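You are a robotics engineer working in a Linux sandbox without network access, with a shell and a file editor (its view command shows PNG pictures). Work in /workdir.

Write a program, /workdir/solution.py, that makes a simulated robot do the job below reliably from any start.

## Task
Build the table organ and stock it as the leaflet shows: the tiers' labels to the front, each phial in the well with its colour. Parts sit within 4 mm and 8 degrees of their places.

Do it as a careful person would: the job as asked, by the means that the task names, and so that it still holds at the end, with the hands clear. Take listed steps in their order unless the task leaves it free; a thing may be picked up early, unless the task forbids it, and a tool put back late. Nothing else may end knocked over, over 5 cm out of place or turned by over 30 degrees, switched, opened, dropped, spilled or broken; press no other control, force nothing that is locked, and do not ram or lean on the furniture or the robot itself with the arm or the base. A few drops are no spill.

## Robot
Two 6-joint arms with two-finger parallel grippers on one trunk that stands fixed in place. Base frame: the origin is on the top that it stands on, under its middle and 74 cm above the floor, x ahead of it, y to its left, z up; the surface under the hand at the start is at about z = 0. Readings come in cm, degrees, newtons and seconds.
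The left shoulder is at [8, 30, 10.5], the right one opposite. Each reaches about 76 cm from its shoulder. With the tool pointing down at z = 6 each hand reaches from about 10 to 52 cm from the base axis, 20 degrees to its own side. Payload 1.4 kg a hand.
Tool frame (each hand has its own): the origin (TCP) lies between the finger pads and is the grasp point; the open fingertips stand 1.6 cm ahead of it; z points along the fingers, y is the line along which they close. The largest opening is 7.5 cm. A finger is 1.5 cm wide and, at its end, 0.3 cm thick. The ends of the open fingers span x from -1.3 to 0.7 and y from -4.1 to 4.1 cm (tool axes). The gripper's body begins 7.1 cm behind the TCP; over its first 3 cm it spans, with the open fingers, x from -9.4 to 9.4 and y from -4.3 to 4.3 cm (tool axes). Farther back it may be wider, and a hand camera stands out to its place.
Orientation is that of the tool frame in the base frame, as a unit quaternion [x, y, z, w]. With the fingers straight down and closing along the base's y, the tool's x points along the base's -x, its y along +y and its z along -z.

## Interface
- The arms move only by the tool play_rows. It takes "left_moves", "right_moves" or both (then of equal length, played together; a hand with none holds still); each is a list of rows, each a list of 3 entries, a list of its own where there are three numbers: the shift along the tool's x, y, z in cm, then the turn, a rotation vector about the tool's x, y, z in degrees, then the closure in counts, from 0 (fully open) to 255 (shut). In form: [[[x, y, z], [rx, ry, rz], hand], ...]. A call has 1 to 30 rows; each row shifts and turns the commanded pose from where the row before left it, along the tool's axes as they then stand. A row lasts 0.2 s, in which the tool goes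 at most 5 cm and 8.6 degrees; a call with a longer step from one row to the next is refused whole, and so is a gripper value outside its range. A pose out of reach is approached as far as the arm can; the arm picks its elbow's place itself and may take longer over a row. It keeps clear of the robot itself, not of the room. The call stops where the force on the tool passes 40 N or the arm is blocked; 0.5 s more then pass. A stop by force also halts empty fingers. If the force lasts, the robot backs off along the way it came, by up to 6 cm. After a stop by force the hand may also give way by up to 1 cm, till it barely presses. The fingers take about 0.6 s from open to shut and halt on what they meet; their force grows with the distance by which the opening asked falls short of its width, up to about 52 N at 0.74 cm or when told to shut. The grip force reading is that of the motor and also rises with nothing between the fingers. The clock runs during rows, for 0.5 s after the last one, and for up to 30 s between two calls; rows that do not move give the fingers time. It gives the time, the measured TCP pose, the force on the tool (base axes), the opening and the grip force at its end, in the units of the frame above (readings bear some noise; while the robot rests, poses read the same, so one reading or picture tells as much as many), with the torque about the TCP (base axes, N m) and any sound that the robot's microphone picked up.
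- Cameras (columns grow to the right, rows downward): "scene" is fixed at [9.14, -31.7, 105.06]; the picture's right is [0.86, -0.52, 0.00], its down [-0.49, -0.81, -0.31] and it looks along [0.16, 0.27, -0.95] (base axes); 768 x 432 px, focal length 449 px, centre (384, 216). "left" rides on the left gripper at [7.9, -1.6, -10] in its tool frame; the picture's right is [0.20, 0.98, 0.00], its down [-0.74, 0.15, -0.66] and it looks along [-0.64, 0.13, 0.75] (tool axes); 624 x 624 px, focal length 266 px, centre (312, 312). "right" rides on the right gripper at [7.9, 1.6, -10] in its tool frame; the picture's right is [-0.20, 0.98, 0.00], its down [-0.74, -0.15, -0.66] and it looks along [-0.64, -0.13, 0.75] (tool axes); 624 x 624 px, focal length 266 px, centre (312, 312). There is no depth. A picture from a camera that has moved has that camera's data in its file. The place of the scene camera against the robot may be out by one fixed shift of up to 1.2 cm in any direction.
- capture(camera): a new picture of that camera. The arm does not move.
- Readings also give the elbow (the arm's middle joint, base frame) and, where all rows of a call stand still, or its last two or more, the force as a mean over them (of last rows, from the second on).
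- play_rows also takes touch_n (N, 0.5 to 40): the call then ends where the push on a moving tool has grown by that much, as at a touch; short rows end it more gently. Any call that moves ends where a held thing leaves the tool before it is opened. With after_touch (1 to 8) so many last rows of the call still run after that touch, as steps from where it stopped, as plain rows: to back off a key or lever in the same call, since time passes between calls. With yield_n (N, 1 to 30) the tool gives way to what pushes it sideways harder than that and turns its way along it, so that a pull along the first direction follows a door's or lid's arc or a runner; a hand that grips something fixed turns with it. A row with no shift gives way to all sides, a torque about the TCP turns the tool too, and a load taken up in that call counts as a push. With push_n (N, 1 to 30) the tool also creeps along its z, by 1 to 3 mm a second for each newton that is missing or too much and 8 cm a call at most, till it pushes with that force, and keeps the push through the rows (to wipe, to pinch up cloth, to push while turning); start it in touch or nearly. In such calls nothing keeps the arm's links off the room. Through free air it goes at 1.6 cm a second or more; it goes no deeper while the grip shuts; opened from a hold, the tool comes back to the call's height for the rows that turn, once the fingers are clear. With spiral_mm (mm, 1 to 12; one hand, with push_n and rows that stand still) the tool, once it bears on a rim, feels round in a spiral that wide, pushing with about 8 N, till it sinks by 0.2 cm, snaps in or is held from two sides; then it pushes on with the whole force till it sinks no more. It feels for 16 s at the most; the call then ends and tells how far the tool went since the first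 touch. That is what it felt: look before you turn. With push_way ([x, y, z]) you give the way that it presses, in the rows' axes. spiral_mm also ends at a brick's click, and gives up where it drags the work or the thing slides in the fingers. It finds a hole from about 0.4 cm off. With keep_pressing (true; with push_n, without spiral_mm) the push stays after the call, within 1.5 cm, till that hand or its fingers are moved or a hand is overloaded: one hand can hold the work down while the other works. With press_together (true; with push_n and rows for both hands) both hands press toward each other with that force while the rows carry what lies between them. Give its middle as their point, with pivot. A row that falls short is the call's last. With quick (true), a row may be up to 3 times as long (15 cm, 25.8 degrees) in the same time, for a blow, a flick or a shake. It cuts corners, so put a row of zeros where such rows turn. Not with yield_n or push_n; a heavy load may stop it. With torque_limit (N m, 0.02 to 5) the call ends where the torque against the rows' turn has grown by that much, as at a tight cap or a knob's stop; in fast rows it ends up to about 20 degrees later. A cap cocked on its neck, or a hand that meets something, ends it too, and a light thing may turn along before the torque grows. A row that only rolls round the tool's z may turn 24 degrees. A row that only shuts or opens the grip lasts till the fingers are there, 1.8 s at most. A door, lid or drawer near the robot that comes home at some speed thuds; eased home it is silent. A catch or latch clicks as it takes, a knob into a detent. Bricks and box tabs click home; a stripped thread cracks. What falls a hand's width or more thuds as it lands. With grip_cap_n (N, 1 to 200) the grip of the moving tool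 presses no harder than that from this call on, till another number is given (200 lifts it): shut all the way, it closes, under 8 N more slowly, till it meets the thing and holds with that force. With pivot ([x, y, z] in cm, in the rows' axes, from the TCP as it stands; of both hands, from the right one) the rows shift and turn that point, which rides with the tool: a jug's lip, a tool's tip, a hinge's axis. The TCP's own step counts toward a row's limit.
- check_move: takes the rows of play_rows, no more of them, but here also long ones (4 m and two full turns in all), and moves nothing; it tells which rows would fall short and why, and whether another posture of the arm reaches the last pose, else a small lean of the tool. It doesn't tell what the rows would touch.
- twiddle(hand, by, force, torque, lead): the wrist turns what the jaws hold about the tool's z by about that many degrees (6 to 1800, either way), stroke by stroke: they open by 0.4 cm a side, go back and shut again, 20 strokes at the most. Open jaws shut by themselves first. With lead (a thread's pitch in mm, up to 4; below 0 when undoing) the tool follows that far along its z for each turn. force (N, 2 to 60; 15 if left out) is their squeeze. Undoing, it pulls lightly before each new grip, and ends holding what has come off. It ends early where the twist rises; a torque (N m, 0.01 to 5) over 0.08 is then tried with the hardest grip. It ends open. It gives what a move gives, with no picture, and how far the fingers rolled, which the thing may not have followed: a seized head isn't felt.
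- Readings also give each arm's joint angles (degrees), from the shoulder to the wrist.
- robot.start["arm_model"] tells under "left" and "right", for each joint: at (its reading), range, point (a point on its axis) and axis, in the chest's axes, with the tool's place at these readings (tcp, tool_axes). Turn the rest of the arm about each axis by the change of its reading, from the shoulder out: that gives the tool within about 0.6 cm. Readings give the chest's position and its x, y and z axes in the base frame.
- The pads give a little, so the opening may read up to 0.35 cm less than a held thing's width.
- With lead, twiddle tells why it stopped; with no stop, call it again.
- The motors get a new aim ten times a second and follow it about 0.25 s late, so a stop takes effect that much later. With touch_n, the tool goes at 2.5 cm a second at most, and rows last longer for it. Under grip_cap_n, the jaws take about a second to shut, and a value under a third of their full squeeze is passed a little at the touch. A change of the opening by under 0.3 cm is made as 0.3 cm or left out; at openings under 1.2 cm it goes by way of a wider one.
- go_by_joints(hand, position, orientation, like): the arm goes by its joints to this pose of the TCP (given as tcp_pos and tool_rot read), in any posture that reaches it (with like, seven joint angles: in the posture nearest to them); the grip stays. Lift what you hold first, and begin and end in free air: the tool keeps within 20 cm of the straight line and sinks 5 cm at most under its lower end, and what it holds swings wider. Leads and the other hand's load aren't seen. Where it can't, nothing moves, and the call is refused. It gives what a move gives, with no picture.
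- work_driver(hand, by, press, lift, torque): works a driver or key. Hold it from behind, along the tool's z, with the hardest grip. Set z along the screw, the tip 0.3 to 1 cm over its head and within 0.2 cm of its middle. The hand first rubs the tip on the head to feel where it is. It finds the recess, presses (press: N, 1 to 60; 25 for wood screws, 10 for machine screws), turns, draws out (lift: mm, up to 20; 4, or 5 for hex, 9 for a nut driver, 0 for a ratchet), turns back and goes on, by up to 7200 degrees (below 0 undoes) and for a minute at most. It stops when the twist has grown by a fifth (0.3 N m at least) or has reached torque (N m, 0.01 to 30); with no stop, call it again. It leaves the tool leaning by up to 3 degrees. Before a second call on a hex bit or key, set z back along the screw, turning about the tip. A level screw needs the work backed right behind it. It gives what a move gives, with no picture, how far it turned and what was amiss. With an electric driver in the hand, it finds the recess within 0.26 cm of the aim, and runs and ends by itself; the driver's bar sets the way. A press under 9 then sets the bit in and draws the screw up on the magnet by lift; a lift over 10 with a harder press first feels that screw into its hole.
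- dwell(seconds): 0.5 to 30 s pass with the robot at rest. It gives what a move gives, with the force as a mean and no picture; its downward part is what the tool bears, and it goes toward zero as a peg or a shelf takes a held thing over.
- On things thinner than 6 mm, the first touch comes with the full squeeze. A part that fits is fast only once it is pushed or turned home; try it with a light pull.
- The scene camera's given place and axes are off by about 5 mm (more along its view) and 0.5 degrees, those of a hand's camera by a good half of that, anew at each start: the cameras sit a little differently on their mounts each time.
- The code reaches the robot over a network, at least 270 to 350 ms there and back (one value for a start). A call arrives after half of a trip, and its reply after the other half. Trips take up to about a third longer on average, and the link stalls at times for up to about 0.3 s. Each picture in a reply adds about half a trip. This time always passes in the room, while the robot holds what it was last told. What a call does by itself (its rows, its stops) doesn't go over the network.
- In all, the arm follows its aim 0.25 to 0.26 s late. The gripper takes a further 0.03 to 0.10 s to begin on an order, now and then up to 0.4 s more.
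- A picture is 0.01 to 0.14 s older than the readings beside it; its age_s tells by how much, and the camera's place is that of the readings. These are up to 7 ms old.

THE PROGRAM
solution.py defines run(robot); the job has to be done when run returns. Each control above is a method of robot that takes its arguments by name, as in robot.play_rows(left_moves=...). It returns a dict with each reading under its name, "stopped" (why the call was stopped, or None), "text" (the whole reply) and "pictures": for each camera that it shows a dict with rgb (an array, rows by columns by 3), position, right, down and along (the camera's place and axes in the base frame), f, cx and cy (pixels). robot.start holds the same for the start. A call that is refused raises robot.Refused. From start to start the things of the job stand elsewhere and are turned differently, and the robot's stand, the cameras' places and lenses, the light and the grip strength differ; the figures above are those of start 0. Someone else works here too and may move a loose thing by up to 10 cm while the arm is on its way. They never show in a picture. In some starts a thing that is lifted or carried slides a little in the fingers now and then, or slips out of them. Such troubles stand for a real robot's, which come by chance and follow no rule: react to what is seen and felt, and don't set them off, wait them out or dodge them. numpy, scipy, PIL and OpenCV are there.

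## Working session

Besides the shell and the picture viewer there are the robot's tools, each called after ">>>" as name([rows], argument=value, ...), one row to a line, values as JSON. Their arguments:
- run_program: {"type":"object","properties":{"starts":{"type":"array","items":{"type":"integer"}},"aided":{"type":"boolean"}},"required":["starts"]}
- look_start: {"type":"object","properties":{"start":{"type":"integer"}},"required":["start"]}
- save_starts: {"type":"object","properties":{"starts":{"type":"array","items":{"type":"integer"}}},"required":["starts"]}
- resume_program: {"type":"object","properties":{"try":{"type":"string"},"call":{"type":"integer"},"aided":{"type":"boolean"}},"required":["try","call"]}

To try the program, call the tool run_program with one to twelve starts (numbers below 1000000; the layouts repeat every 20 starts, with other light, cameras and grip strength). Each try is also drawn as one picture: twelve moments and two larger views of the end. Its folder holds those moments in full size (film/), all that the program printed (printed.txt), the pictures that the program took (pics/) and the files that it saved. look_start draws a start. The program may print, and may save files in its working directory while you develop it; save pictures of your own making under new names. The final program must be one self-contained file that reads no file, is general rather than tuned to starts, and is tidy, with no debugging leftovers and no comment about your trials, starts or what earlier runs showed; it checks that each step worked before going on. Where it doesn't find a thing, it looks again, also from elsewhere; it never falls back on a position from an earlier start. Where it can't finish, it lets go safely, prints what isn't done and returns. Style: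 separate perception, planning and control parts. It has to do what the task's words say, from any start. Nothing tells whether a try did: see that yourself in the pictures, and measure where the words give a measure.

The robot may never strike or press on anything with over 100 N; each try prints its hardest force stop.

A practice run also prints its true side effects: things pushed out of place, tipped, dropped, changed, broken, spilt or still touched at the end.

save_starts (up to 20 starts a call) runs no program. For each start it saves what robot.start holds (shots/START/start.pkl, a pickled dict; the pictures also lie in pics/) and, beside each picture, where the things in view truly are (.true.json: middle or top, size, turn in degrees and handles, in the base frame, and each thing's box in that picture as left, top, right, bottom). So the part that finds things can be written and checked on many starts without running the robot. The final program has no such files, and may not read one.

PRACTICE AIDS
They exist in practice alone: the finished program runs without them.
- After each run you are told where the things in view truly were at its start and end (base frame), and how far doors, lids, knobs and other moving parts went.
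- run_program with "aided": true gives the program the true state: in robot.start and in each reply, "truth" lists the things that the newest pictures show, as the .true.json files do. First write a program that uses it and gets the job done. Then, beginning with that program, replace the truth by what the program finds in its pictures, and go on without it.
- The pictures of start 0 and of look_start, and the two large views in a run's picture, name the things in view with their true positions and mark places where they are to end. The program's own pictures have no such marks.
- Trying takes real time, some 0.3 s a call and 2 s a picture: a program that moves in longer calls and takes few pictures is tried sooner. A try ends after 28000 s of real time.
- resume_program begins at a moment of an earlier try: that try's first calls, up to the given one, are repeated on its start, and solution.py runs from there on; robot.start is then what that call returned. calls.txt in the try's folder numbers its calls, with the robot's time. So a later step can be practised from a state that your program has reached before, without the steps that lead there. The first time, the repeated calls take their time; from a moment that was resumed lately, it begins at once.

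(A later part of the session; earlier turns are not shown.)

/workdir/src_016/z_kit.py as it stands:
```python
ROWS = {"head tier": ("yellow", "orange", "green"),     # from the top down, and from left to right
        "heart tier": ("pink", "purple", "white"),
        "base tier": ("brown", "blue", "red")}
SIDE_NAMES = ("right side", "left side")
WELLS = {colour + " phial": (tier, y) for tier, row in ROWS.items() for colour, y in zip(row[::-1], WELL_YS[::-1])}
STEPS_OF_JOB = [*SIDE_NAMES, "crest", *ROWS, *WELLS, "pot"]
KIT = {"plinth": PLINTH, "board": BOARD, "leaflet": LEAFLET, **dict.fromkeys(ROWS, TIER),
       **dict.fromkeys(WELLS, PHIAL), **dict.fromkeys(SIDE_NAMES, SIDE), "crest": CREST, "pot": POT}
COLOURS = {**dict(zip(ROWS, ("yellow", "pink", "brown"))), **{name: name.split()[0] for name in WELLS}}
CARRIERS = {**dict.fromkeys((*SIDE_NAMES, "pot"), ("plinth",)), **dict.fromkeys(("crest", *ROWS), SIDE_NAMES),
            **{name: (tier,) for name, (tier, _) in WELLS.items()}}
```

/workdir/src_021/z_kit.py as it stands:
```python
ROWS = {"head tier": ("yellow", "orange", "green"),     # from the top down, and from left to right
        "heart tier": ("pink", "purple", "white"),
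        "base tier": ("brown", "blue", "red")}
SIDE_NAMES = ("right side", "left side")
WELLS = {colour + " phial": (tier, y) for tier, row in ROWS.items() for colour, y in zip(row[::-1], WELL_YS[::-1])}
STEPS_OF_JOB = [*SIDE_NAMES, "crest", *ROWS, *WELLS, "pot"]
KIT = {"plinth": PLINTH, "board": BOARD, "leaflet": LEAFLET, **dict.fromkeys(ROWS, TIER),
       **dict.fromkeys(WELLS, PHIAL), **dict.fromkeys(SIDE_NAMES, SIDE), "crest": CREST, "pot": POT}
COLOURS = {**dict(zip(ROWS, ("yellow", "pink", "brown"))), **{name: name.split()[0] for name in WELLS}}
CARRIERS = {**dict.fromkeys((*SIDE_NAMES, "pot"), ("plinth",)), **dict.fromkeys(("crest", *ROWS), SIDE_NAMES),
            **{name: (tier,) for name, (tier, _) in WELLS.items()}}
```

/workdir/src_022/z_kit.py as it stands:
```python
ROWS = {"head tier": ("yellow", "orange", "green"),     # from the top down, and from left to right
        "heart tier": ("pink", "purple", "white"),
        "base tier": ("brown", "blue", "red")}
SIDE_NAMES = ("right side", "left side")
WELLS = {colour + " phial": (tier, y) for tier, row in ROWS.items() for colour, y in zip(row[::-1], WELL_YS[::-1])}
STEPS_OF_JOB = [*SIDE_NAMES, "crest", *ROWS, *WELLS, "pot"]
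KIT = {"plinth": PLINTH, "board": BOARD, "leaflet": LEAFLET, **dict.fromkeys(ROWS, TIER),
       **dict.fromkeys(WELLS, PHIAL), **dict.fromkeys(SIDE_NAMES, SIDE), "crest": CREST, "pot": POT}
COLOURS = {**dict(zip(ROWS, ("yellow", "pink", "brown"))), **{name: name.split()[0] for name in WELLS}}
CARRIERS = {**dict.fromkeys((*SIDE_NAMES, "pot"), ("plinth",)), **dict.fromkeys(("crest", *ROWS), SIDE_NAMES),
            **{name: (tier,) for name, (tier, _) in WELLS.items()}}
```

```bash
cd /workdir && ls && wc -l src/*.py && cat build.sh && tail -5 solution.py
```

```text
G.json
an.py
ba.py
ba2.py
build.sh
cl.py
cs.py
d1.py
db.py
db2.py
dev_solution.py
ed.py
es.py
g1.py
g2.py
g3.py
geo.py
gp.py
hg.py
hg2.py
ke.py
ke2.py
lb.py
lf.py
lg.sh
lib0.py
m.py
mock.py
ov.py
peek.py
pics
pq.py
pq2.py
q.py
rl.py
runs
shots
sm.sh
solution.py
src
src_011
src_012
src_016
src_021
src_022
start0
sv.py
t1.py
ta.py
tab.py
tb.py
tf.py
tp.py
tq.py
tr.py
ts.py
tt.py
v
vw.py
ways.py
   105 src/a_geometry.py
   464 src/b_models.py
    91 src/c_world.py
   551 src/d_perception.py
   238 src/d_search.py
    39 src/dev_log.py
    11 src/dev_truth.py
   360 src/e_planning.py
   463 src/f_control.py
   135 src/g_job.py
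    13 src/z_kit.py
  2470 total
#!/bin/bash
# build.sh [final | RUNPREFIX CALL]
cd /workdir/src
cat a_geometry.py b_models.py z_kit.py dev_log.py c_world.py d_perception.py $(ls d_search.py 2>/dev/null) e_planning.py f_control.py g_job.py > ../dev_solution.py
cd ..
if [ "$1" = final ]; then grep -v '#DEV' dev_solution.py > solution.py; else cp dev_solution.py solution.py; fi
if [ -n "$2" ]; then python -c "
import glob;f=glob.glob('runs/$1*/state_$2.pkl')[0];open('solution.py','a').write('\nDEV_N=$2\nDEV_STATE='+repr(open(f,'rb').read())+'\n');print(f)"; fi
python -c "import solution"
    job.withdraw()
    layout = job.world.layout()
    undone = [name for name in STEPS_OF_JOB if job.world[name].missed or not is_seated(layout, name, 0.5, 8)]
    print("Not done: " + ", ".join(undone) if undone else "The organ is built and stocked.")
DEV_DROP={**dict.fromkeys(SIDE_NAMES,(.5,.35)),'crest':(.8,.35),**dict.fromkeys(ROWS,(.4,.5)),**dict.fromkeys(WELLS,(.3,.4)),'pot':(.6,.4)}
```

```bash
cd /workdir && cat src/g_job.py && cat src/dev_log.py
```

```text
# ======================================================================================
# The job
# ======================================================================================

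class Job:
    """Seats the parts in the leaflet's order; after any trouble it looks again and plans anew."""

    MOST_TROUBLES = 12      # for one part
    MOST_MOVES = 90

    def __init__(self, robot):
        self.robot, self.world = robot, World(robot.start)
        self.driver = Driver(robot, self.world)
        self.scout = Scout(self.driver)
        self.troubles = dict.fromkeys(STEPS_OF_JOB, 0)
        self.trouble_run = 0    # troubles since the last move that worked
        self.move = None
        self.inspected = False

    def to_do(self):
        """The parts that aren't seen to sit in their seats."""
        layout = self.world.layout()
        for name in STEPS_OF_JOB:
            thing = self.world[name]
            laden = any(is_seated(layout, other, 3, 25) for other in CARRIERS if name in CARRIERS[other])
            thing.seated = is_seated(layout, name, *((1.2, 12) if laden else (0.5, 8) if thing.seated else (0.4, 6)))
            thing.seated &= all(self.world[carrier].seated for carrier in CARRIERS[name] if carrier != "plinth")
        return [name for name in STEPS_OF_JOB if not self.world[name].seated]

    def free_hands(self):
        """Sets down what a failed move has left in a hand."""
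        if self.move and self.move.arm.load:
            self.driver.park(self.move.arm.other)
            options = plan_set_down(self.world, self.move)
            if not options:
                raise Trouble(f"there is no place to set the {self.move.thing.name} down")
            log("SET DOWN", len(options), options[0].end.pose[:3, 3])  #DEV
            Delivery(self.driver, options[RANDOM.integers(min(len(options), 1 + self.trouble_run // 2))]).run()

    def get_clear(self):
        """Lifts a hand that has lost its load away from where that fell."""
        if self.move and self.move.thing.fell_at is not None and self.driver.closure[self.move.arm] == 255:
            arm = self.move.arm
            self.driver.work_fingers(arm, self.move.grip.opening)
            higher = self.driver.roomiest(arm, shift(z=[9, 7, 5, 3]) @ arm.tool() @ shift(z=-2), 0.5)
            if higher is not None:
                self.driver.travel(arm, higher)

    def inspect(self):
        """Looks the finished organ over from the front."""
        self.driver.park(self.world.arms[0])
        points = np.vstack([carry(self.world[name].pose, KIT[name].points[::60]) for name in STEPS_OF_JOB])
        self.scout.view(points, 12)
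        self.inspected = True

    def advance(self):
        """Does the next thing that has to be done. Returns False when nothing is left."""
        if not self.scout.surveyed:
            self.scout.survey(self.robot.start)
        self.free_hands()
        self.get_clear()
        self.scout.find_missing()
        self.world.sort_phials()
        names = self.to_do()
        dev_save(self)  #DEV
        if not names:
            if self.inspected:
                return False
            self.inspect()
            return True
        if set(SIDE_NAMES) <= set(names):
            sides = [self.world[name] for name in SIDE_NAMES]
            across = [(inverse(self.world["plinth"].pose) @ side.pose)[Y, 3] for side in sides]
            self.world.rename(sides, SIDE_NAMES[::-1] if across[0] > across[1] else SIDE_NAMES)
        if names[0] in ROWS:
            self.scout.read_label(self.world[names[0]])
        self.move = move = plan_step(self.world, names, 1.5 * self.troubles[names[0]])
        if not move:
            self.world[names[0]].missed = True
            raise Trouble(f"there is no way to move the {names[0]}")
        log("MOVE", move.thing.name, move.arm.name, move.grip.width, "final" if move.final else move.end.pose[:3, 3], "tilt", round(np.degrees(np.arccos(-move.grip.pose[2, 2]))), f"t={DEV['t']:.0f} rss={DEV.get('rss')}")  #DEV
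        self.scout.album, self.inspected = [], False
        Pickup(self.driver, move).run()
        Delivery(self.driver, move).run()
        return True

    def work(self):
        for _ in range(self.MOST_MOVES):
            try:
                if not self.advance():
                    return
                self.trouble_run = 0
            except Trouble as trouble:
                log("TROUBLE", trouble)  #DEV
                self.trouble_run += 1
                name = next((name for name in STEPS_OF_JOB if not self.world[name].seated), STEPS_OF_JOB[-1])
                self.troubles[name] += 1
                if self.troubles[name] > self.MOST_TROUBLES:
                    raise
            last = self.driver.last_picture
            if not self.scout.album and last and last.matched and all(t.fell_at is None for t in self.world.missing()):
                self.scout.album = [last]
        raise Trouble("it takes too many moves")

    def let_go(self):
        """The last resort: lowers a load till it rests on something, where it was taken if possible, and opens."""
        if self.move and self.move.arm.load:
            driver, (thing, arm, grip, start, *_) = self.driver, self.move
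            with suppress(Trouble):
                driver.travel(arm, shift(z=3) @ start.pose @ grip.pose)
            height = carry(thing.pose, thing.shape.corners)[:, Z].min() if arm.load else 0
            driver.glide(arm, shift(z=-height) @ arm.tool(), 0.2, touch_n=6)
            if arm.load:
                self.world.detach(thing, TUMBLED)
            driver.work_fingers(arm, grip.opening)
            driver.glide(arm, arm.tool() @ shift(*grip.away), 0.6)

    def withdraw(self):
        """Lets go of what is held, on a free place if at all possible, and takes both hands away."""
        for step in (self.free_hands, self.let_go, *(partial(self.driver.park, arm) for arm in self.world.arms * 2)):
            with suppress(Trouble):
                step()


def run(robot):
    job = Job(robot)
    job.scout.surveyed = dev_load(job)  #DEV
    try:
        job.work()
    except Trouble as trouble:
        print("Stopped:", trouble)
    job.withdraw()
    layout = job.world.layout()
    undone = [name for name in STEPS_OF_JOB if job.world[name].missed or not is_seated(layout, name, 0.5, 8)]
    print("Not done: " + ", ".join(undone) if undone else "The organ is built and stocked.")
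import pickle, time as _time  #DEV
np.set_printoptions(suppress=True,precision=2,linewidth=250,legacy='1.25')  #DEV
DEV=dict(log=None,n=0,t=0,t0=_time.time())  #DEV
def log(*a):  #DEV
    if DEV['log'] is None: DEV['log']=open('log.txt','w')  #DEV
    print(f"{DEV['n']:3d}",*a,file=DEV['log'],flush=True)  #DEV
def record(reply,arm,rows,options):  #DEV
    DEV['n']+=1;DEV['t']=reply['t']  #DEV
    with open('calls.pkl','ab') as f: pickle.dump(dict(n=DEV['n'],arm=arm.name,rows=rows,options=options,reply={k:v for k,v in reply.items() if k!='pictures'}),f)  #DEV
    if reply['stopped'] and 'as much as was asked' not in reply['stopped']: log('  STOP',reply['stopped'][:200])  #DEV
    for l in reply.get('text','').splitlines():  #DEV
        if any(k in l for k in('sound','thud','click','heard')): log('  SOUND',l[:150])  #DEV
def record_look(driver,picture,before):  #DEV
    DEV['n']+=1;DEV['cap']=DEV.get('cap',0)+1;w=driver.world;e=twist_between(before,picture.camera);q=getattr(picture,'quality',{})  #DEV
    log('  look',picture.arm.name[0],e[:3],np.degrees(e[3:]),len(picture.matched),' '.join(f"{t.name[:4]}:{v*100:.0f}/{picture.counts[t]}{'!'*int(t.missed)}" for t,v in q.items() if v<.55-.1*(t.name=='board') or t.holder))  #DEV
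    with open('looks.pkl','ab') as f: pickle.dump(dict(other=picture.arm.other.joints,mount=picture.arm.mount,n=DEV['n'],cap=DEV['cap'],arm=picture.arm.name,camera=picture.camera,width=picture.arm.width,joints=picture.arm.joints,errors=picture.arm.errors.copy(),poses={t.name:t.pose for t in w.known()},held=[t.name for t in w.known() if t.holder],quality={t.name:(v,picture.counts[t]) for t,v in q.items()}),f)  #DEV
def dev_save(job):  #DEV
    import resource;DEV['rss']=resource.getrusage(0).ru_maxrss//1024  #DEV
    w=job.world;pickle.dump(dict(start={a.name:(a.size,a.focal,a.centre) for a in w.arms},cov=w.cov,arms=[(a.errors,a.mount,a.seen_at,job.driver.closure[a]) for a in w.arms],things={n:{k:v for k,v in vars(t).items() if k not in('shape','holder')} for n,t in w.things.items()}),open(f"state_{DEV['n']+DEV.get('n0',0)}.pkl",'wb'))  #DEV
    if globals().get('DEV_STOP') and DEV['n']>=DEV_STOP:  #DEV
        for t in w.known(): log('  at',t.name,carry(t.pose,t.shape.middle[None])[0],round(np.degrees(np.arctan2(t.pose[1,0],t.pose[0,0]))),round(t.pose[2,2],2),t.label_votes)  #DEV
        raise SystemExit  #DEV
def dev_load(job):  #DEV
    if 'DEV_STATE' not in globals(): return False  #DEV
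    s=pickle.loads(DEV_STATE);w=job.world;w.cov=s['cov'];DEV['n0']=DEV_N  #DEV
    for a,v in zip(w.arms,s['arms']): a.errors,a.mount,a.seen_at,job.driver.closure[a]=v  #DEV
    for n,v in s['things'].items(): vars(w[n]).update(v)  #DEV
    return True  #DEV
def dev_drop(driver,arm,readings):  #DEV
    D=globals().get('DEV_DROP')  #DEV
    if not(D and arm.load and arm.load.name in D): return  #DEV
    th=arm.load;p,fmax=D.pop(th.name);rng=np.random.default_rng()  #DEV
    if rng.random()>p: return  #DEV
    k=int(rng.uniform(0,fmax)*len(readings))  #DEV
    if k: driver.play(arm,readings[:k])  #DEV
    log('DROP',th.name,k,len(readings),carry(th.pose,th.shape.middle[None])[0])  #DEV
    c=round(255*(1-(arm.width+1)/OPEN));driver.send(arm,[[[0,0,0],[0,0,0],c]]*5);driver.send(arm,[[[0,0,0],[0,0,0],255]]*4)  #DEV
    if arm.width<.5*driver.held_width[arm]: driver.world.lose(th);raise Trouble('dropped on purpose')  #DEV
    raise Trouble('drop failed')  #DEV
```

```bash
cd /workdir && ./build.sh && cat src/a_geometry.py src/b_models.py src/z_kit.py
```

```text
"""Builds the table organ and stocks it as the leaflet shows.

The hand cameras find the parts by their edges and colours. One Kalman filter tracks the
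parts together with the errors of the two arms. A planner picks grips and paths that are
clear, and each part is seated by touch and looked at afterwards.
Lengths are in cm, poses are 4 x 4 matrices in the base frame.
"""
from collections import namedtuple
from contextlib import suppress
from functools import cached_property, lru_cache, partial

import cv2
import numpy as np
from scipy.optimize import linear_sum_assignment
from scipy.spatial.transform import Rotation

RANDOM = np.random.default_rng(1)

# ======================================================================================
# Geometry
# ======================================================================================

X, Y, Z = 0, 1, 2
POINT_DOWN = np.diag([-1.0, 1.0, -1.0, 1.0])


def shift(x=0.0, y=0.0, z=0.0):
    """Translation; like all helpers here, it takes arrays as well."""
    offset = np.stack(np.broadcast_arrays(x, y, z), -1)
    pose = np.tile(np.eye(4), offset.shape[:-1] + (1, 1))
    pose[..., :3, 3] = offset
    return pose


def turn(axis, degrees):
    angle = np.radians(degrees)
    i, j = (axis + 1) % 3, (axis + 2) % 3
    pose = np.tile(np.eye(4), np.shape(angle) + (1, 1))
    pose[..., i, i] = pose[..., j, j] = np.cos(angle)
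    pose[..., j, i] = np.sin(angle)
    pose[..., i, j] = -np.sin(angle)
    return pose


def frame(rotation, position):
    pose = np.eye(4)
    pose[:3, :3] = Rotation.from_matrix(rotation).as_matrix()
    pose[:3, 3] = position
    return pose


def inverse(pose):
    back = pose.copy()
    back[..., :3, :3] = pose[..., :3, :3].swapaxes(-1, -2)
    back[..., :3, 3:] = -back[..., :3, :3] @ pose[..., :3, 3:]
    return back


def carry(pose, points):
    return points @ pose[..., :3, :3].swapaxes(-1, -2) + pose[..., None, :3, 3]


def nudge(pose, twist):
    """Shifts a pose and turns it about its own origin; the twist is in the outer axes."""
    twist = np.asarray(twist, float)
    rotation = Rotation.from_rotvec(twist[..., 3:].reshape(-1, 3)).as_matrix()
    rotation = rotation.reshape(twist.shape[:-1] + (3, 3)) @ pose[..., :3, :3]
    moved = np.tile(np.eye(4), rotation.shape[:-2] + (1, 1))
    moved[..., :3, :3] = rotation
    moved[..., :3, 3] = pose[..., :3, 3] + twist[..., :3]
    return moved


def twist_between(start, end):
    rotation = end[..., :3, :3] @ start[..., :3, :3].swapaxes(-1, -2)
    angle = Rotation.from_matrix(rotation.reshape(-1, 3, 3)).as_rotvec()
    offset = end[..., :3, 3] - start[..., :3, 3]
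    return np.concatenate([offset, angle.reshape(offset.shape)], -1)


def straight(start, end, step):
    """Poses along the straight way from start to end, at most so many cm and a few degrees apart."""
    twist = twist_between(start, end)
    count = 1 + int(max(length(twist[:3]) / step, length(twist[3:]) / min(step / 6, 0.07)))
    return nudge(start, np.arange(1, count + 1)[:, None] / count * twist)


def spread(cm, degrees):
    """Six standard deviations of a twist."""
    return np.r_[np.broadcast_to(cm, 3), np.radians(np.broadcast_to(degrees, 3))]


def length(vectors):
    return np.linalg.norm(vectors, axis=-1)


def unit(vectors):
    return vectors / (length(vectors)[..., None] + 1e-12)


def tool_pose(point, heading, tilt):
    """The fingers point down at the point, leaning by tilt toward the heading."""
    return shift(*point) @ turn(Z, heading) @ turn(Y, -np.asarray(tilt)) @ POINT_DOWN


# ======================================================================================
# Models of the kit and of the robot
# ======================================================================================

# The tool's pose on the part, the part's width there, the opening to come in with, a cost,
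# and the way (tool axes) along which the open hand leaves.
Grip = namedtuple("Grip", "pose width opening cost away", defaults=[(0, 0, -5.5)])


STEP = 0.15     # between the samples on an edge

# Brightness, red over green and blue over green, all as logarithms.
PAINTS = {"wood": (4.75, 0.33, -0.48), "dark wood": (4.5, 0.35, -0.27), "black": (4.0, 0.17, -0.12),
          "white": (5.4, 0.07, -0.11), "yellow": (5.05, 0.17, -0.87), "orange": (4.95, 0.52, -0.6),
          "green": (4.7, -0.4, -0.54), "pink": (5.15, 0.44, 0.03), "purple": (4.85, 0.35, 0.4),
          "brown": (4.6, 0.36, -0.3), "blue": (4.8, -0.22, 0.32), "red": (4.65, 0.9, -0.17)}


class Shape:
    """A part in its own frame: origin at the middle of its foot, front toward -x."""

    def __init__(self, name):
        self.name = name
        self.points = np.zeros((0, 3))      # samples on the edges
        self.tangents = np.zeros((0, 3))
        self.outlines = np.zeros((0, 4))    # samples on round sides: axis point, +-radius
        self.boxes = np.zeros((0, 2, 3))    # solids: low and high corner
        self.drums = np.zeros((0, 5))       # solids: x, y, radius, bottom, top
        self.spots = np.zeros((0, 3))       # points on the faces, with their paints
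        self.paints = []
        self.grips = []
        self.twins = np.eye(4)[None]        # turns that leave the part as it was
        self.rests = [np.eye(4)]            # the ways it can lie on a level top, upright first
        self.racks = []                     # where the board has a rack for it
        self.keys = np.zeros((1, 3))        # the points that have to meet its seat
        self.way_in = shift(z=[0.35, -0.5])  # poses from the rim of its seat; the first is in free air
        self.ledge = 0                      # how far over its seat a wider piece of it has to pass the rim
        self.round = False
        self.delicate = False               # its seat gives way: no pushing, and the other hand watches
        self.squeeze = 200

    def add_edge(self, points, tangents):
        self.points = np.vstack([self.points, points])
        self.tangents = np.vstack([self.tangents, np.broadcast_to(tangents, points.shape)])

    def line(self, start, end):
        start, way = np.array(start, float), np.subtract(end, start)
        count = max(2, round(length(way) / STEP))
        self.add_edge(start + (np.arange(count)[:, None] + 0.5) / count * way, unit(way))

    def loop(self, corners):
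        for start, end in zip(corners, corners[1:] + corners[:1]):
            self.line(start, end)

    def rectangle(self, xs, ys, z):
        self.loop([(xs[i], ys[j], z) for i, j in ((0, 0), (1, 0), (1, 1), (0, 1))])

    def circle(self, x, y, z, radius):
        angle = np.linspace(0, 2 * np.pi, round(2 * np.pi * radius / STEP), endpoint=False)
        out = np.c_[np.cos(angle), np.sin(angle), 0 * angle]
        self.add_edge([x, y, z] + radius * out, np.cross([0, 0, 1], out))

    def box(self, xs, ys, zs):
        self.boxes = np.vstack([self.boxes, np.sort(np.transpose([xs, ys, zs]), 0)[None]])

    def block(self, xs, ys, zs):
        self.box(xs, ys, zs)
        for z in zs:
            self.rectangle(xs, ys, z)
        for x in xs:
            for y in ys:
                self.line((x, y, zs[0]), (x, y, zs[1]))

    def drum(self, x, y, radius, zs, outlined=False):
        self.drums = np.vstack([self.drums, (x, y, radius, *zs)])
        if outlined:
            heights = np.arange(zs[0] + STEP / 2, zs[1], STEP)
            self.outlines = np.vstack([self.outlines, [(x, y, z, way * radius)
                                                       for way in (-1, 1) for z in heights]])

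    def paint(self, name, xs, ys, zs):
        spots = np.stack(np.meshgrid(xs, ys, zs), -1).reshape(-1, 3)
        self.spots = np.vstack([self.spots, spots])
        self.paints += [name] * len(spots)

    def paint_round(self, name, radius, zs):
        for angle in np.arange(12) * np.pi / 6:
            self.paint(name, radius * np.cos(angle), radius * np.sin(angle), zs)

    def finish(self, *lying):
        reach = self.drums[:, 2:3]
        corners = np.vstack([self.boxes.reshape(-1, 3), self.points,
                             np.c_[self.drums[:, :2] - reach, self.drums[:, 3]],
                             np.c_[self.drums[:, :2] + reach, self.drums[:, 4]]])
        limits = np.transpose([corners.min(0), corners.max(0)])
        self.corners = np.stack(np.meshgrid(*limits), -1).reshape(-1, 3)
        self.middle = limits.mean(1)
        self.radius = length(self.corners - self.middle).max()
        inner = RANDOM.uniform(*limits.T, (3000, 3))
        self.core = inner[self.distance(inner) < -0.3][:30]
        self.rests += [self.grounded(attitude) for attitude in lying]
        return self

    def grounded(self, poses):
        """The poses, raised or lowered till the part just touches z = 0."""
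        return shift(z=-carry(poses, self.corners)[..., Z].min(-1)) @ poses

    def edges_from(self, eye):
        """Edge samples and their tangents, with the outlines as seen from the eye."""
        toward, radius = eye[:2] - self.outlines[:, :2], self.outlines[:, 3:]
        sine = np.minimum(abs(radius) / length(toward)[:, None], 1)
        toward = unit(toward)
        rim = self.outlines[:, :3].copy()
        rim[:, :2] += abs(radius) * sine * toward
        rim[:, :2] += radius * np.sqrt(1 - sine ** 2) * toward[:, ::-1] * [1, -1]
        return (np.vstack([self.points, rim]),
                np.vstack([self.tangents, np.tile([0, 0, 1.0], (len(rim), 1))]))

    def hides(self, eye, points, skin=0.04):
        """Which of the points lie behind this part as seen from the eye."""
        ray = points - eye
        end = 1 - 0.1 / length(ray)[:, None]
        with np.errstate(all="ignore"):
            low = (self.boxes[:, 0] + skin - eye) / ray[:, None]
            high = (self.boxes[:, 1] - skin - eye) / ray[:, None]
            enter, leave = np.minimum(low, high).max(2), np.maximum(low, high).min(2)
            hidden = ((enter < leave) & (enter < end) & (leave > 0)).any(1)
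            offset = eye[:2] - self.drums[:, :2]
            a, b = (ray[:, :2] ** 2).sum(1)[:, None], ray[:, :2] @ offset.T
            root = np.sqrt(b * b - a * ((offset ** 2).sum(1) - (self.drums[:, 2] - skin) ** 2))
            low = (self.drums[:, 3] + skin - eye[2]) / ray[:, 2:]
            high = (self.drums[:, 4] - skin - eye[2]) / ray[:, 2:]
            enter = np.maximum((-b - root) / a, np.minimum(low, high))
            leave = np.minimum((-b + root) / a, np.maximum(low, high))
            return hidden | ((enter < leave) & (enter < end) & (leave > 0)).any(1)

    def distance(self, points):
        """Signed distance of the points from the solids."""
        x, y, z = np.ascontiguousarray(points.T)
        nearest = np.full(len(points), np.inf)
        outside = [[np.maximum(lo - v, v - hi) for v, lo, hi in zip((x, y, z), *box)]
                   for box in self.boxes]
        outside += [[np.hypot(x - cx, y - cy) - radius, np.maximum(bottom - z, z - top)]
                    for cx, cy, radius, bottom, top in self.drums]
        for parts in outside:
            away = np.sqrt(sum(np.maximum(part, 0) ** 2 for part in parts))
            nearest = np.minimum(nearest, away + np.minimum(np.maximum.reduce(parts), 0))
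        return nearest

    @cached_property
    def hull(self):
        """Balls that stand for the part while it is carried."""
        axes = [np.linspace(lo, hi, int((hi - lo) / 1.5) + 2)
                for lo, hi in zip(self.corners.min(0), self.corners.max(0))]
        inner = np.stack(np.meshgrid(*axes), -1).reshape(-1, 3)
        points = np.vstack([inner[self.distance(inner) < 0.05], self.points[::12]])
        return np.c_[points, np.zeros(len(points))]


BOARD_TOP = 1.2
PLINTH_TOP = 1.59
CHANNEL_X, CHANNEL_Y, CHANNEL_TOP = 2.0, 8.8, 2.76
RING_X, RING_TOP = -9.19, 2.39
STEPS = ((-8.48, 2.38), (-3.57, 4.96), (1.44, 7.57))     # front edge and height
PIN_XS, PIN_HEIGHT = (-6.2, -1.19, 3.82), 1.43
POST_X, POST_TOP, FORK_X, FORK_BOTTOM, SLOT = 6.34, 14.98, 7.41, 12.52, 0.87
COLLAR_BOTTOM = 1.42
TIER_TOP, WELL_FLOOR, WELL_YS = 1.67, 0.5, (5.0, 0.0, -5.0)
RACK_X, SIDE_RACK_YS, CREST_RACK_Y = 1.0, (14.5, 19.0), -14.5
LEAFLET_LEAN = 29.2
FOOT = 0.03     # a part's rounded bottom edge shows this far up


def board_shape():
    """The work board with its racks, in the frame of the plinth that stands on it."""
    shape = Shape("board")
    shape.rectangle((-12.48, 14.31), (-39.3, 40.9), FOOT)
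    shape.box((-12.48, 14.31), (-39.3, 40.9), (-BOARD_TOP, 0))
    for y, gap in zip((*SIDE_RACK_YS, CREST_RACK_Y), (0.74, 0.74, 0.62)):
        for way in (-1, 1):
            ys = (y + way * gap, y + way * (gap + 0.51))
            shape.box((RACK_X - 6, RACK_X + 6), ys, (0, 1.2))
            shape.rectangle((RACK_X - 6, RACK_X + 6), ys, 1.2)
    return shape.finish()


def plinth_shape():
    shape = Shape("plinth")
    shape.block((-11.43, 11.35), (-10.95, 10.95), (FOOT, PLINTH_TOP))
    ends, inner = (CHANNEL_X - 9.1, CHANNEL_X + 9.1), (CHANNEL_X - 8.54, CHANNEL_X + 8.54)
    for y in (-CHANNEL_Y, CHANNEL_Y):
        for z in (PLINTH_TOP, CHANNEL_TOP):
            shape.rectangle(ends, (y - 1.24, y + 1.24), z)
        for way in (-1, 1):
            shape.line((inner[0], y + way * 0.54, 2.58), (inner[1], y + way * 0.54, 2.58))
            shape.box(ends, (y + way * 0.54, y + way * 1.24), (PLINTH_TOP, 2.58))
            shape.box(ends, (y + way * 0.9, y + way * 1.24), (PLINTH_TOP, CHANNEL_TOP))
        for xs in zip(ends, inner):
            shape.line((xs[1], y - 0.54, 2.72), (xs[1], y + 0.54, 2.72))
            shape.box(xs, (y - 1.24, y + 1.24), (PLINTH_TOP, CHANNEL_TOP))
    for z, radius in ((RING_TOP, 1.56), (RING_TOP, 1.72), (PLINTH_TOP, 1.72)):
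        shape.circle(RING_X, 0, z, radius)
    shape.drum(RING_X, 0, 1.71, (PLINTH_TOP, RING_TOP))
    shape.paint("dark wood", (-4, 0, 4, 8), (-5, 0, 5), PLINTH_TOP)
    shape.paint("dark wood", -9.3, (-9, -7, -4, 4, 7, 9), PLINTH_TOP)
    return shape.finish()


def leaflet_shape():
    """The sheet lies in the y-z plane of this frame; its stand is behind it."""
    shape = Shape("leaflet")
    shape.loop([(0, -21.1, 0), (0, 21.1, 0), (0, 21.1, 30.15), (0, -21.1, 30.15)])
    for depth, bottom in ((1, 0), (4, 2), (9, 5), (14, 7.6)):
        shape.box((0, depth), (-21.1, 21.1), (bottom, 30.15 - 0.5 * bottom))
    shape.paint("white", -0.05, np.linspace(-19, 19, 9), (0.5, 29.7))
    shape.paint("white", -0.05, (-20.6, 20.6), np.linspace(3, 27, 6))
    shape.rests = [shift(z=0.2) @ turn(Y, LEAFLET_LEAN)]
    return shape.finish()


def side_shape():
    shape = Shape("side")
    fronts = [x for x, _ in STEPS] + [POST_X]
    slot = (FORK_X - SLOT / 2, FORK_X + SLOT / 2)
    profile = [(-8.48, FOOT)]
    for (x, z), back, pin in zip(STEPS, fronts[1:], PIN_XS):
        profile += [(x, z), (back, z)]
        shape.box((x, 8.48), (-0.485, 0.485), (0, z))
        shape.drum(pin, 0, 0.345, (z, z + 1.2), outlined=True)
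        for height, radius in ((0, 0.345), (1.28, 0.345), (PIN_HEIGHT, 0.2)):
            shape.circle(pin, 0, z + height, radius)
        shape.paint("wood", (x + 1.2, x + 3.6), (-0.5, 0.5), (z - 0.7, z / 2 + 0.6))
        shape.paint("wood", (x + 0.8, x + 4), 0, z)
        shape.paint("wood", x, 0, z - 0.6)
    profile += [(POST_X, POST_TOP), (slot[0], POST_TOP), (slot[0], FORK_BOTTOM),
                (slot[1], FORK_BOTTOM), (slot[1], POST_TOP), (8.48, POST_TOP), (8.48, FOOT)]
    for y in (-0.485, 0.485):
        shape.loop([(x, y, z) for x, z in profile])
    for x, z in profile:
        shape.line((x, -0.45, z), (x, 0.45, z))
    shape.box((POST_X, 8.48), (-0.485, 0.485), (0, FORK_BOTTOM))
    for xs in ((POST_X, slot[0]), (slot[1], 8.48)):
        shape.box(xs, (-0.485, 0.485), (0, POST_TOP))
    shape.paint("wood", FORK_X, (-0.5, 0.5), (3, 6, 9, 11.5))
    shape.paint("wood", POST_X, 0, (9.5, 12))
    shape.keys = np.array([(-8.5, 0, 0), (8.5, 0, 0)])
    shape.racks = [shift(RACK_X, y) @ turn(Z, way) for y in SIDE_RACK_YS for way in (0, 180)]
    # The channel's ends have no lead-in: the heel goes in first and slides back to the wall.
    x, z, pitch = np.transpose([(-0.35, 0.35, 3), (-0.35, -0.5, 3), (0.2, -0.5, 3), (0.2, -0.5, 0)])
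    shape.way_in = shift(8.5 + x, 0, z) @ turn(Y, pitch) @ shift(-8.5)
    # By the top step; by the post from the front or from behind; across the post when it lies flat.
    for x, z, heading, cost in ((2.9, 5.7, 0, 0), (3.4, 6.1, 0, 0.3), (FORK_X, 11.8, 0, 4), (FORK_X, 11.8, 180, 4)):
        for tilt in range(25 if z < 7 else 15, 61, 5):
            shape.grips.append(Grip(tool_pose((x, 0, z), heading, tilt), 0.94, 2.6, cost + abs(tilt - 35) / 20))
    for heading in (-90, 90):
        for tilt in (-45, -52, -60):
            tips = tool_pose((FORK_X, 0, 10.9), heading, tilt)
            shape.grips.append(Grip(tips @ shift(z=-1.75), 2.1, 3.8, 8, (0, 0, -3.5)))
    return shape.finish(turn(X, 90), turn(X, -90))


def crest_shape():
    shape = Shape("crest")
    shape.block((-0.363, 0.363), (-10.34, 10.34), (0.08, 4.35))
    for way in (-1, 1):
        shape.block((-0.67, 0.67), (way * 7.57, way * 8.12), (COLLAR_BOTTOM, 4.36))
    shape.paint("dark wood", (-0.38, 0.38), (-9.4, -6.8, 6.8, 9.4), (1.8, 3.2))
    shape.paint("dark wood", (-0.38, 0.38), (-4, 0, 4), 3.9)
    shape.paint("dark wood", 0, np.linspace(-6, 6, 5), 4.3)
    shape.twins = turn(Z, np.array([0, 180]))
    shape.racks = [shift(RACK_X, CREST_RACK_Y) @ turn(Z, 90)]
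    shape.delicate = True
    # Leaning forward, it dips its front edge into the forks, bears on their front prongs and slides down them.
    lean, gap, dip = np.transpose([(25, 0.6, 0), (25, 0.3, 0.52), (25, -0.3, 0.52), (25, -1.3, 0.37),
                                   (12, -1.3, 0.42), (8, -1.1, 0.8), (0, -0.3, 0.95)])
    shape.way_in = shift(-SLOT / 2) @ turn(Y, -lean) @ shift(gap + 0.363, 0, -dip)
    shape.ledge = POST_TOP - FORK_BOTTOM - COLLAR_BOTTOM
    shape.keys = np.array([(0, -CHANNEL_Y, 0), (0, CHANNEL_Y, 0)])
    for y, z, cost in ((0, 3.4, 0), (1.5, 3.3, 0.6), (-3, 3.3, 1.5)):
        for tilt in range(10, 61, 5):
            pose = tool_pose((0, y, z), 90, tilt)
            shape.grips.append(Grip(pose, 0.72, 2.6, cost + abs(tilt - 30) / 20, 3.4 * pose[Z, :3]))
    # By its top and bottom edges, when it lies flat.
    for heading in (-90, 90):
        for tilt in (10, 20, 30, 40):
            tips = shift(0.05, 0, 2.2) @ turn(Y, -90) @ tool_pose((0, 0, 0), heading, tilt)
            shape.grips.append(Grip(tips @ shift(z=-1.55), 4.3, 5.8, 8, (0, 0, -3.5)))
    return shape.finish(turn(Y, 90))


def tier_shape():
    shape = Shape("tier")
    shape.block((-2.3, 2.3), (-10, 10), (FOOT, TIER_TOP))
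    for y in (-CHANNEL_Y, CHANNEL_Y):
        shape.circle(0, y, TIER_TOP, 0.4)
    for y in WELL_YS:
        shape.circle(0, y, TIER_TOP, 1.4)
    shape.paint("own", (-1.6, 0, 1.6), (-7.4, -2.5, 2.5, 7.4), TIER_TOP)
    shape.paint("own", (-1.5, 1.5), (-9.3, 9.3), (0, TIER_TOP))
    shape.paint("own", (-2.3, 2.3), (-9, 9), 0.8)
    shape.keys = np.array([(0, -CHANNEL_Y, 0), (0, CHANNEL_Y, 0)])
    # A finger in each of two wells; one in the middle well and one on the front; right across.
    for x, y, headings, width, opening, cost in (
            (0, -2.5, (0, 180), 2.1, 3.9, 0), (0, 2.5, (0, 180), 2.1, 3.9, 0),
            (-1.75, 0, (-90, 90), 0.8, 2.6, 1.5), (0, 0, (-90, 90), 4.55, 6.0, 0)):
        for heading in headings:
            for tilt in (10, 15, 20, 25, 30):
                tips = tool_pose((x, y, WELL_FLOOR + 0.42), heading, tilt)
                shape.grips.append(Grip(tips @ shift(0.05, 0, -1.55), width, opening,
                                        cost + abs(tilt - 20) / 15, (0, 0, -3.5)))
    return shape.finish(turn(Y, 90), turn(Y, 180), turn(Y, 270))


def round_grips(shape, heights, width):
    """Grips at each lean, from straight above to that for a piece that lies on its side."""
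    shape.round, shape.squeeze = True, 35
    shape.twins = turn(Z, np.arange(0, 360, 10))
    for height, cost in heights:
        for tilt in [*range(15, 66, 5), *range(80, 131, 10), -60, -70, -80]:
            pose = tool_pose((0, 0, height), 0, tilt) @ shift(z=-0.4 if 0 < tilt < 55 else -0.75)
            shape.grips.append(Grip(pose, width, width + 1.55, cost + min(abs(tilt - 30), 40) / 20))


def phial_shape():
    shape = Shape("phial")
    shape.drum(0, 0, 1.35, (0.13, 3.61), outlined=True)
    shape.drum(0, 0, 1.05, (4.29, 5.92), outlined=True)
    shape.drum(0, 0, 1.05, (3.4, 4.5))
    for z, radius in ((0.13, 1.35), (1.27, 1.35), (4.29, 1.05), (5.92, 1.05)):
        shape.circle(0, 0, z, radius)
    shape.paint("own", (-0.45, 0, 0.45), (-0.45, 0, 0.45), 5.95)
    shape.paint_round("own", 1.06, 5.1)
    shape.paint_round("black", 1.36, 0.65)
    round_grips(shape, ((2.9, 0), (3.2, 0.3)), 2.65)
    return shape.finish(turn(Y, 90))


def pot_shape():
    shape = Shape("pot")
    shape.drum(0, 0, 1.4, (0, 3.39), outlined=True)
    for z, radius in ((FOOT, 1.4), (3.39, 1.4), (3.39, 1.15)):
        shape.circle(0, 0, z, radius)
    shape.drum(0, 0, 0.6, (3.39, 6.1))
    shape.paint_round("white", 1.43, (0.9, 2.5))
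    shape.paint_round("black", 0.88, 3.4)
    shape.paint("white", (-0.2, 0.2), (-0.2, 0.2), 6.1)
    shape.paint("white", (-0.6, 0.6), (-0.6, 0.6), -0.01)
    round_grips(shape, ((2.4, 0), (2.7, 0.3)), 2.7)
    return shape.finish(turn(Y, 90))


BOARD, PLINTH, LEAFLET = board_shape(), plinth_shape(), leaflet_shape()
SIDE, CREST, TIER, PHIAL, POT = side_shape(), crest_shape(), tier_shape(), phial_shape(), pot_shape()

# Cuts through a finger: z, near and far x, thickness (tool axes).
FINGER = ((1.55, 0.8, -0.55, 0.3), (0.8, 0.8, -1.2, 0.33), (0, 0.8, -1.8, 0.42),
          (-0.7, 0.8, -2.35, 0.55), (-1.4, 0.8, -2.9, 0.7), (-2.5, 0.7, -3.8, 1.25),
          (-3.8, 0.6, -5.5, 1.85), (-4.5, 0.6, -7.3, 2.2), (-5.1, 0.5, -9.3, 2.5), (-6.3, 0.5, -9.3, 2.5))


def hand_balls(opening, sign):
    """Balls (centre, radius) that stand for the hand; sign is -1 for the left one."""
    balls = []
    for z, near, far, thickness in FINGER:
        for x in np.linspace(near, far, round((near - far) / (1 - z / 6)) + 1):
            for y in (opening / 2, opening / 2 + thickness):
                balls += [(x, y, z, 0), (x, -y, z, 0)]
    for x in np.linspace(-8.7, -0.9, 6):
        balls += [(x, y, -7.3, 0.9) for y in np.linspace(-3.6, 3.6, 5)]
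    balls += [(x, y, -9.4, 2.2) for x in (-7.6, -4.8, -2) for y in (-2.5, 0, 2.5)]
    balls += [(-4.4, 0, -17.5, 9), (8.73, 1.7 * sign, -11.2, 2.3)]
    balls += [(x, 0.2 * x * sign, -12, 1.3) for x in (2, 4, 6)]
    return np.array(balls)


def finger_outline(opening):
    """The edges of the open fingers that the hand's camera sees."""
    shape = Shape("fingers")
    near = ((0.81, 0.1, 1.55), (0.81, 0.65, -1.36), (0.51, 2.5, -5.14), (0.51, 2.5, -6.3))
    far = ((0.81, 0, 1.55), (-0.53, 0, 1.55), (-2.19, 0, -0.5), (-3.22, 0, -2.1), (-4.34, 0, -3.7))
    for way in (-1, 1):
        for chain in (near, far):
            chain = (np.array(chain) + [0, opening / 2, 0]) * [1, way, 1]
            for start, end in zip(chain, chain[1:]):
                shape.line(start, end)
    return shape.finish()


def fixture_shape():
    """The camera pole between the arms, and the arms' feet."""
    shape = Shape("fixtures")
    shape.drum(2, 0, 5, (0, 60))
    for y in (-30, 30):
        shape.drum(6, y, 6, (0, 15))
    return shape.finish()


def hand_shape(sway):
    """The other hand, with room for it to sway."""
    shape = Shape("hand")
    shape.box((-10, 1), (-6.5, 6.5), (-7, 1.6))
    shape.box((-14 - sway, 11 + sway), (-6 - sway, 6 + sway), (-27, -7 + sway))
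    return shape.finish()


FIXTURES, IDLE_HAND, BUSY_HAND = fixture_shape(), hand_shape(0), hand_shape(2.5)


class Linkage:
    """One arm's kinematics. The left arm (sign -1) is the mirror image of the right one."""

    UPPER, FORE, BEND, WRIST = 26.4, 25.22, -13.76, 7.4
    SHOULDER, HAND = np.array([2.0, 10.5]), np.array([4.4, 0.0, 16.65])
    LOW = np.array([-110, -80, 28, -87, 12, -117])
    HIGH = np.array([110, 110, 160, 87, 168, 117])

    def __init__(self, sign):
        self.sign = sign
        self.foot = np.array([6.0, -30.0 * sign, 0.0])

    def links(self, joints):
        """Shoulder, elbow, pitch joint and wrist as (reach, height), and the last link's angle."""
        angles = np.cumsum(joints[..., 1:4], -1) + [0, self.BEND, 0]
        steps = np.stack([np.sin(np.radians(angles)), np.cos(np.radians(angles))], -1)
        steps = steps * [[self.UPPER], [self.FORE], [self.WRIST]]
        steps = np.concatenate([0 * steps[..., :1, :] + self.SHOULDER, steps], -2)
        return np.cumsum(steps, -2), angles[..., 2]

    def forward(self, joints):
        points, pitch = self.links(joints)
        return (shift(*self.foot) @ turn(Z, self.sign * joints[..., 0])
                @ shift(points[..., 3, 0], 0, points[..., 3, 1]) @ turn(Y, pitch)
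                @ turn(X, self.sign * (joints[..., 4] - 90))
                @ turn(Z, self.sign * joints[..., 5]) @ shift(*self.HAND))

    def backward(self, tool):
        """Joint angles for a tool pose; out of reach, the elbow comes out below its range."""
        wrist = tool[..., :3, 3] - tool[..., :3, :3] @ self.HAND - self.foot
        swing = np.degrees(np.arctan2(wrist[..., Y], wrist[..., X]))
        axes = turn(Z, -swing) @ tool
        pitch = np.arctan2(axes[..., 0, 2], axes[..., 2, 2]) % (2 * np.pi)
        yaw = -np.degrees(np.arcsin(np.clip(axes[..., 1, 2], -1, 1)))
        roll = np.degrees(np.arctan2(axes[..., 1, 0], axes[..., 1, 1]))
        out = length(wrist[..., :2]) - self.WRIST * np.sin(pitch) - self.SHOULDER[0]
        up = wrist[..., Z] - self.WRIST * np.cos(pitch) - self.SHOULDER[1]
        cosine = (out ** 2 + up ** 2 - self.UPPER ** 2 - self.FORE ** 2) / (2 * self.UPPER * self.FORE)
        fold = np.arccos(np.clip(cosine, -1, 1))
        lean = np.degrees(np.arctan2(out, up) - np.arctan2(
            self.FORE * np.sin(fold), self.UPPER + self.FORE * np.cos(fold)))
        elbow = np.degrees(fold) - self.BEND
        return np.stack([self.sign * swing, lean, elbow, np.degrees(pitch) - lean - elbow,
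                         90 + self.sign * yaw, self.sign * roll], -1)

    def margin(self, joints):
        """Degrees left to the nearest end of a joint's useful range."""
        return np.minimum(joints - self.LOW, self.HIGH - joints).min(-1)

    def gravity_levers(self, joints):
        """How far the hand's weight sinks per turn of each joint, in units of 30 cm a radian."""
        probes = joints[..., None, :] + np.vstack([np.zeros(6), np.eye(6)])
        height = (self.forward(probes) @ [-4, 0, -11, 1])[..., Z]
        return np.degrees(height[..., :1] - height[..., 1:]) / 30


ROWS = {"head tier": ("yellow", "orange", "green"),     # from the top down, and from left to right
        "heart tier": ("pink", "purple", "white"),
        "base tier": ("brown", "blue", "red")}
SIDE_NAMES = ("right side", "left side")
WELLS = {colour + " phial": (tier, y) for tier, row in ROWS.items() for colour, y in zip(row[::-1], WELL_YS[::-1])}
STEPS_OF_JOB = [*SIDE_NAMES, "crest", *ROWS, *WELLS, "pot"]
KIT = {"plinth": PLINTH, "board": BOARD, "leaflet": LEAFLET, **dict.fromkeys(ROWS, TIER),
       **dict.fromkeys(WELLS, PHIAL), **dict.fromkeys(SIDE_NAMES, SIDE), "crest": CREST, "pot": POT}
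COLOURS = {**dict(zip(ROWS, ("yellow", "pink", "brown"))), **{name: name.split()[0] for name in WELLS}}
CARRIERS = {**dict.fromkeys((*SIDE_NAMES, "pot"), ("plinth",)), **dict.fromkeys(("crest", *ROWS), SIDE_NAMES),
            **{name: (tier,) for name, (tier, _) in WELLS.items()}}
```

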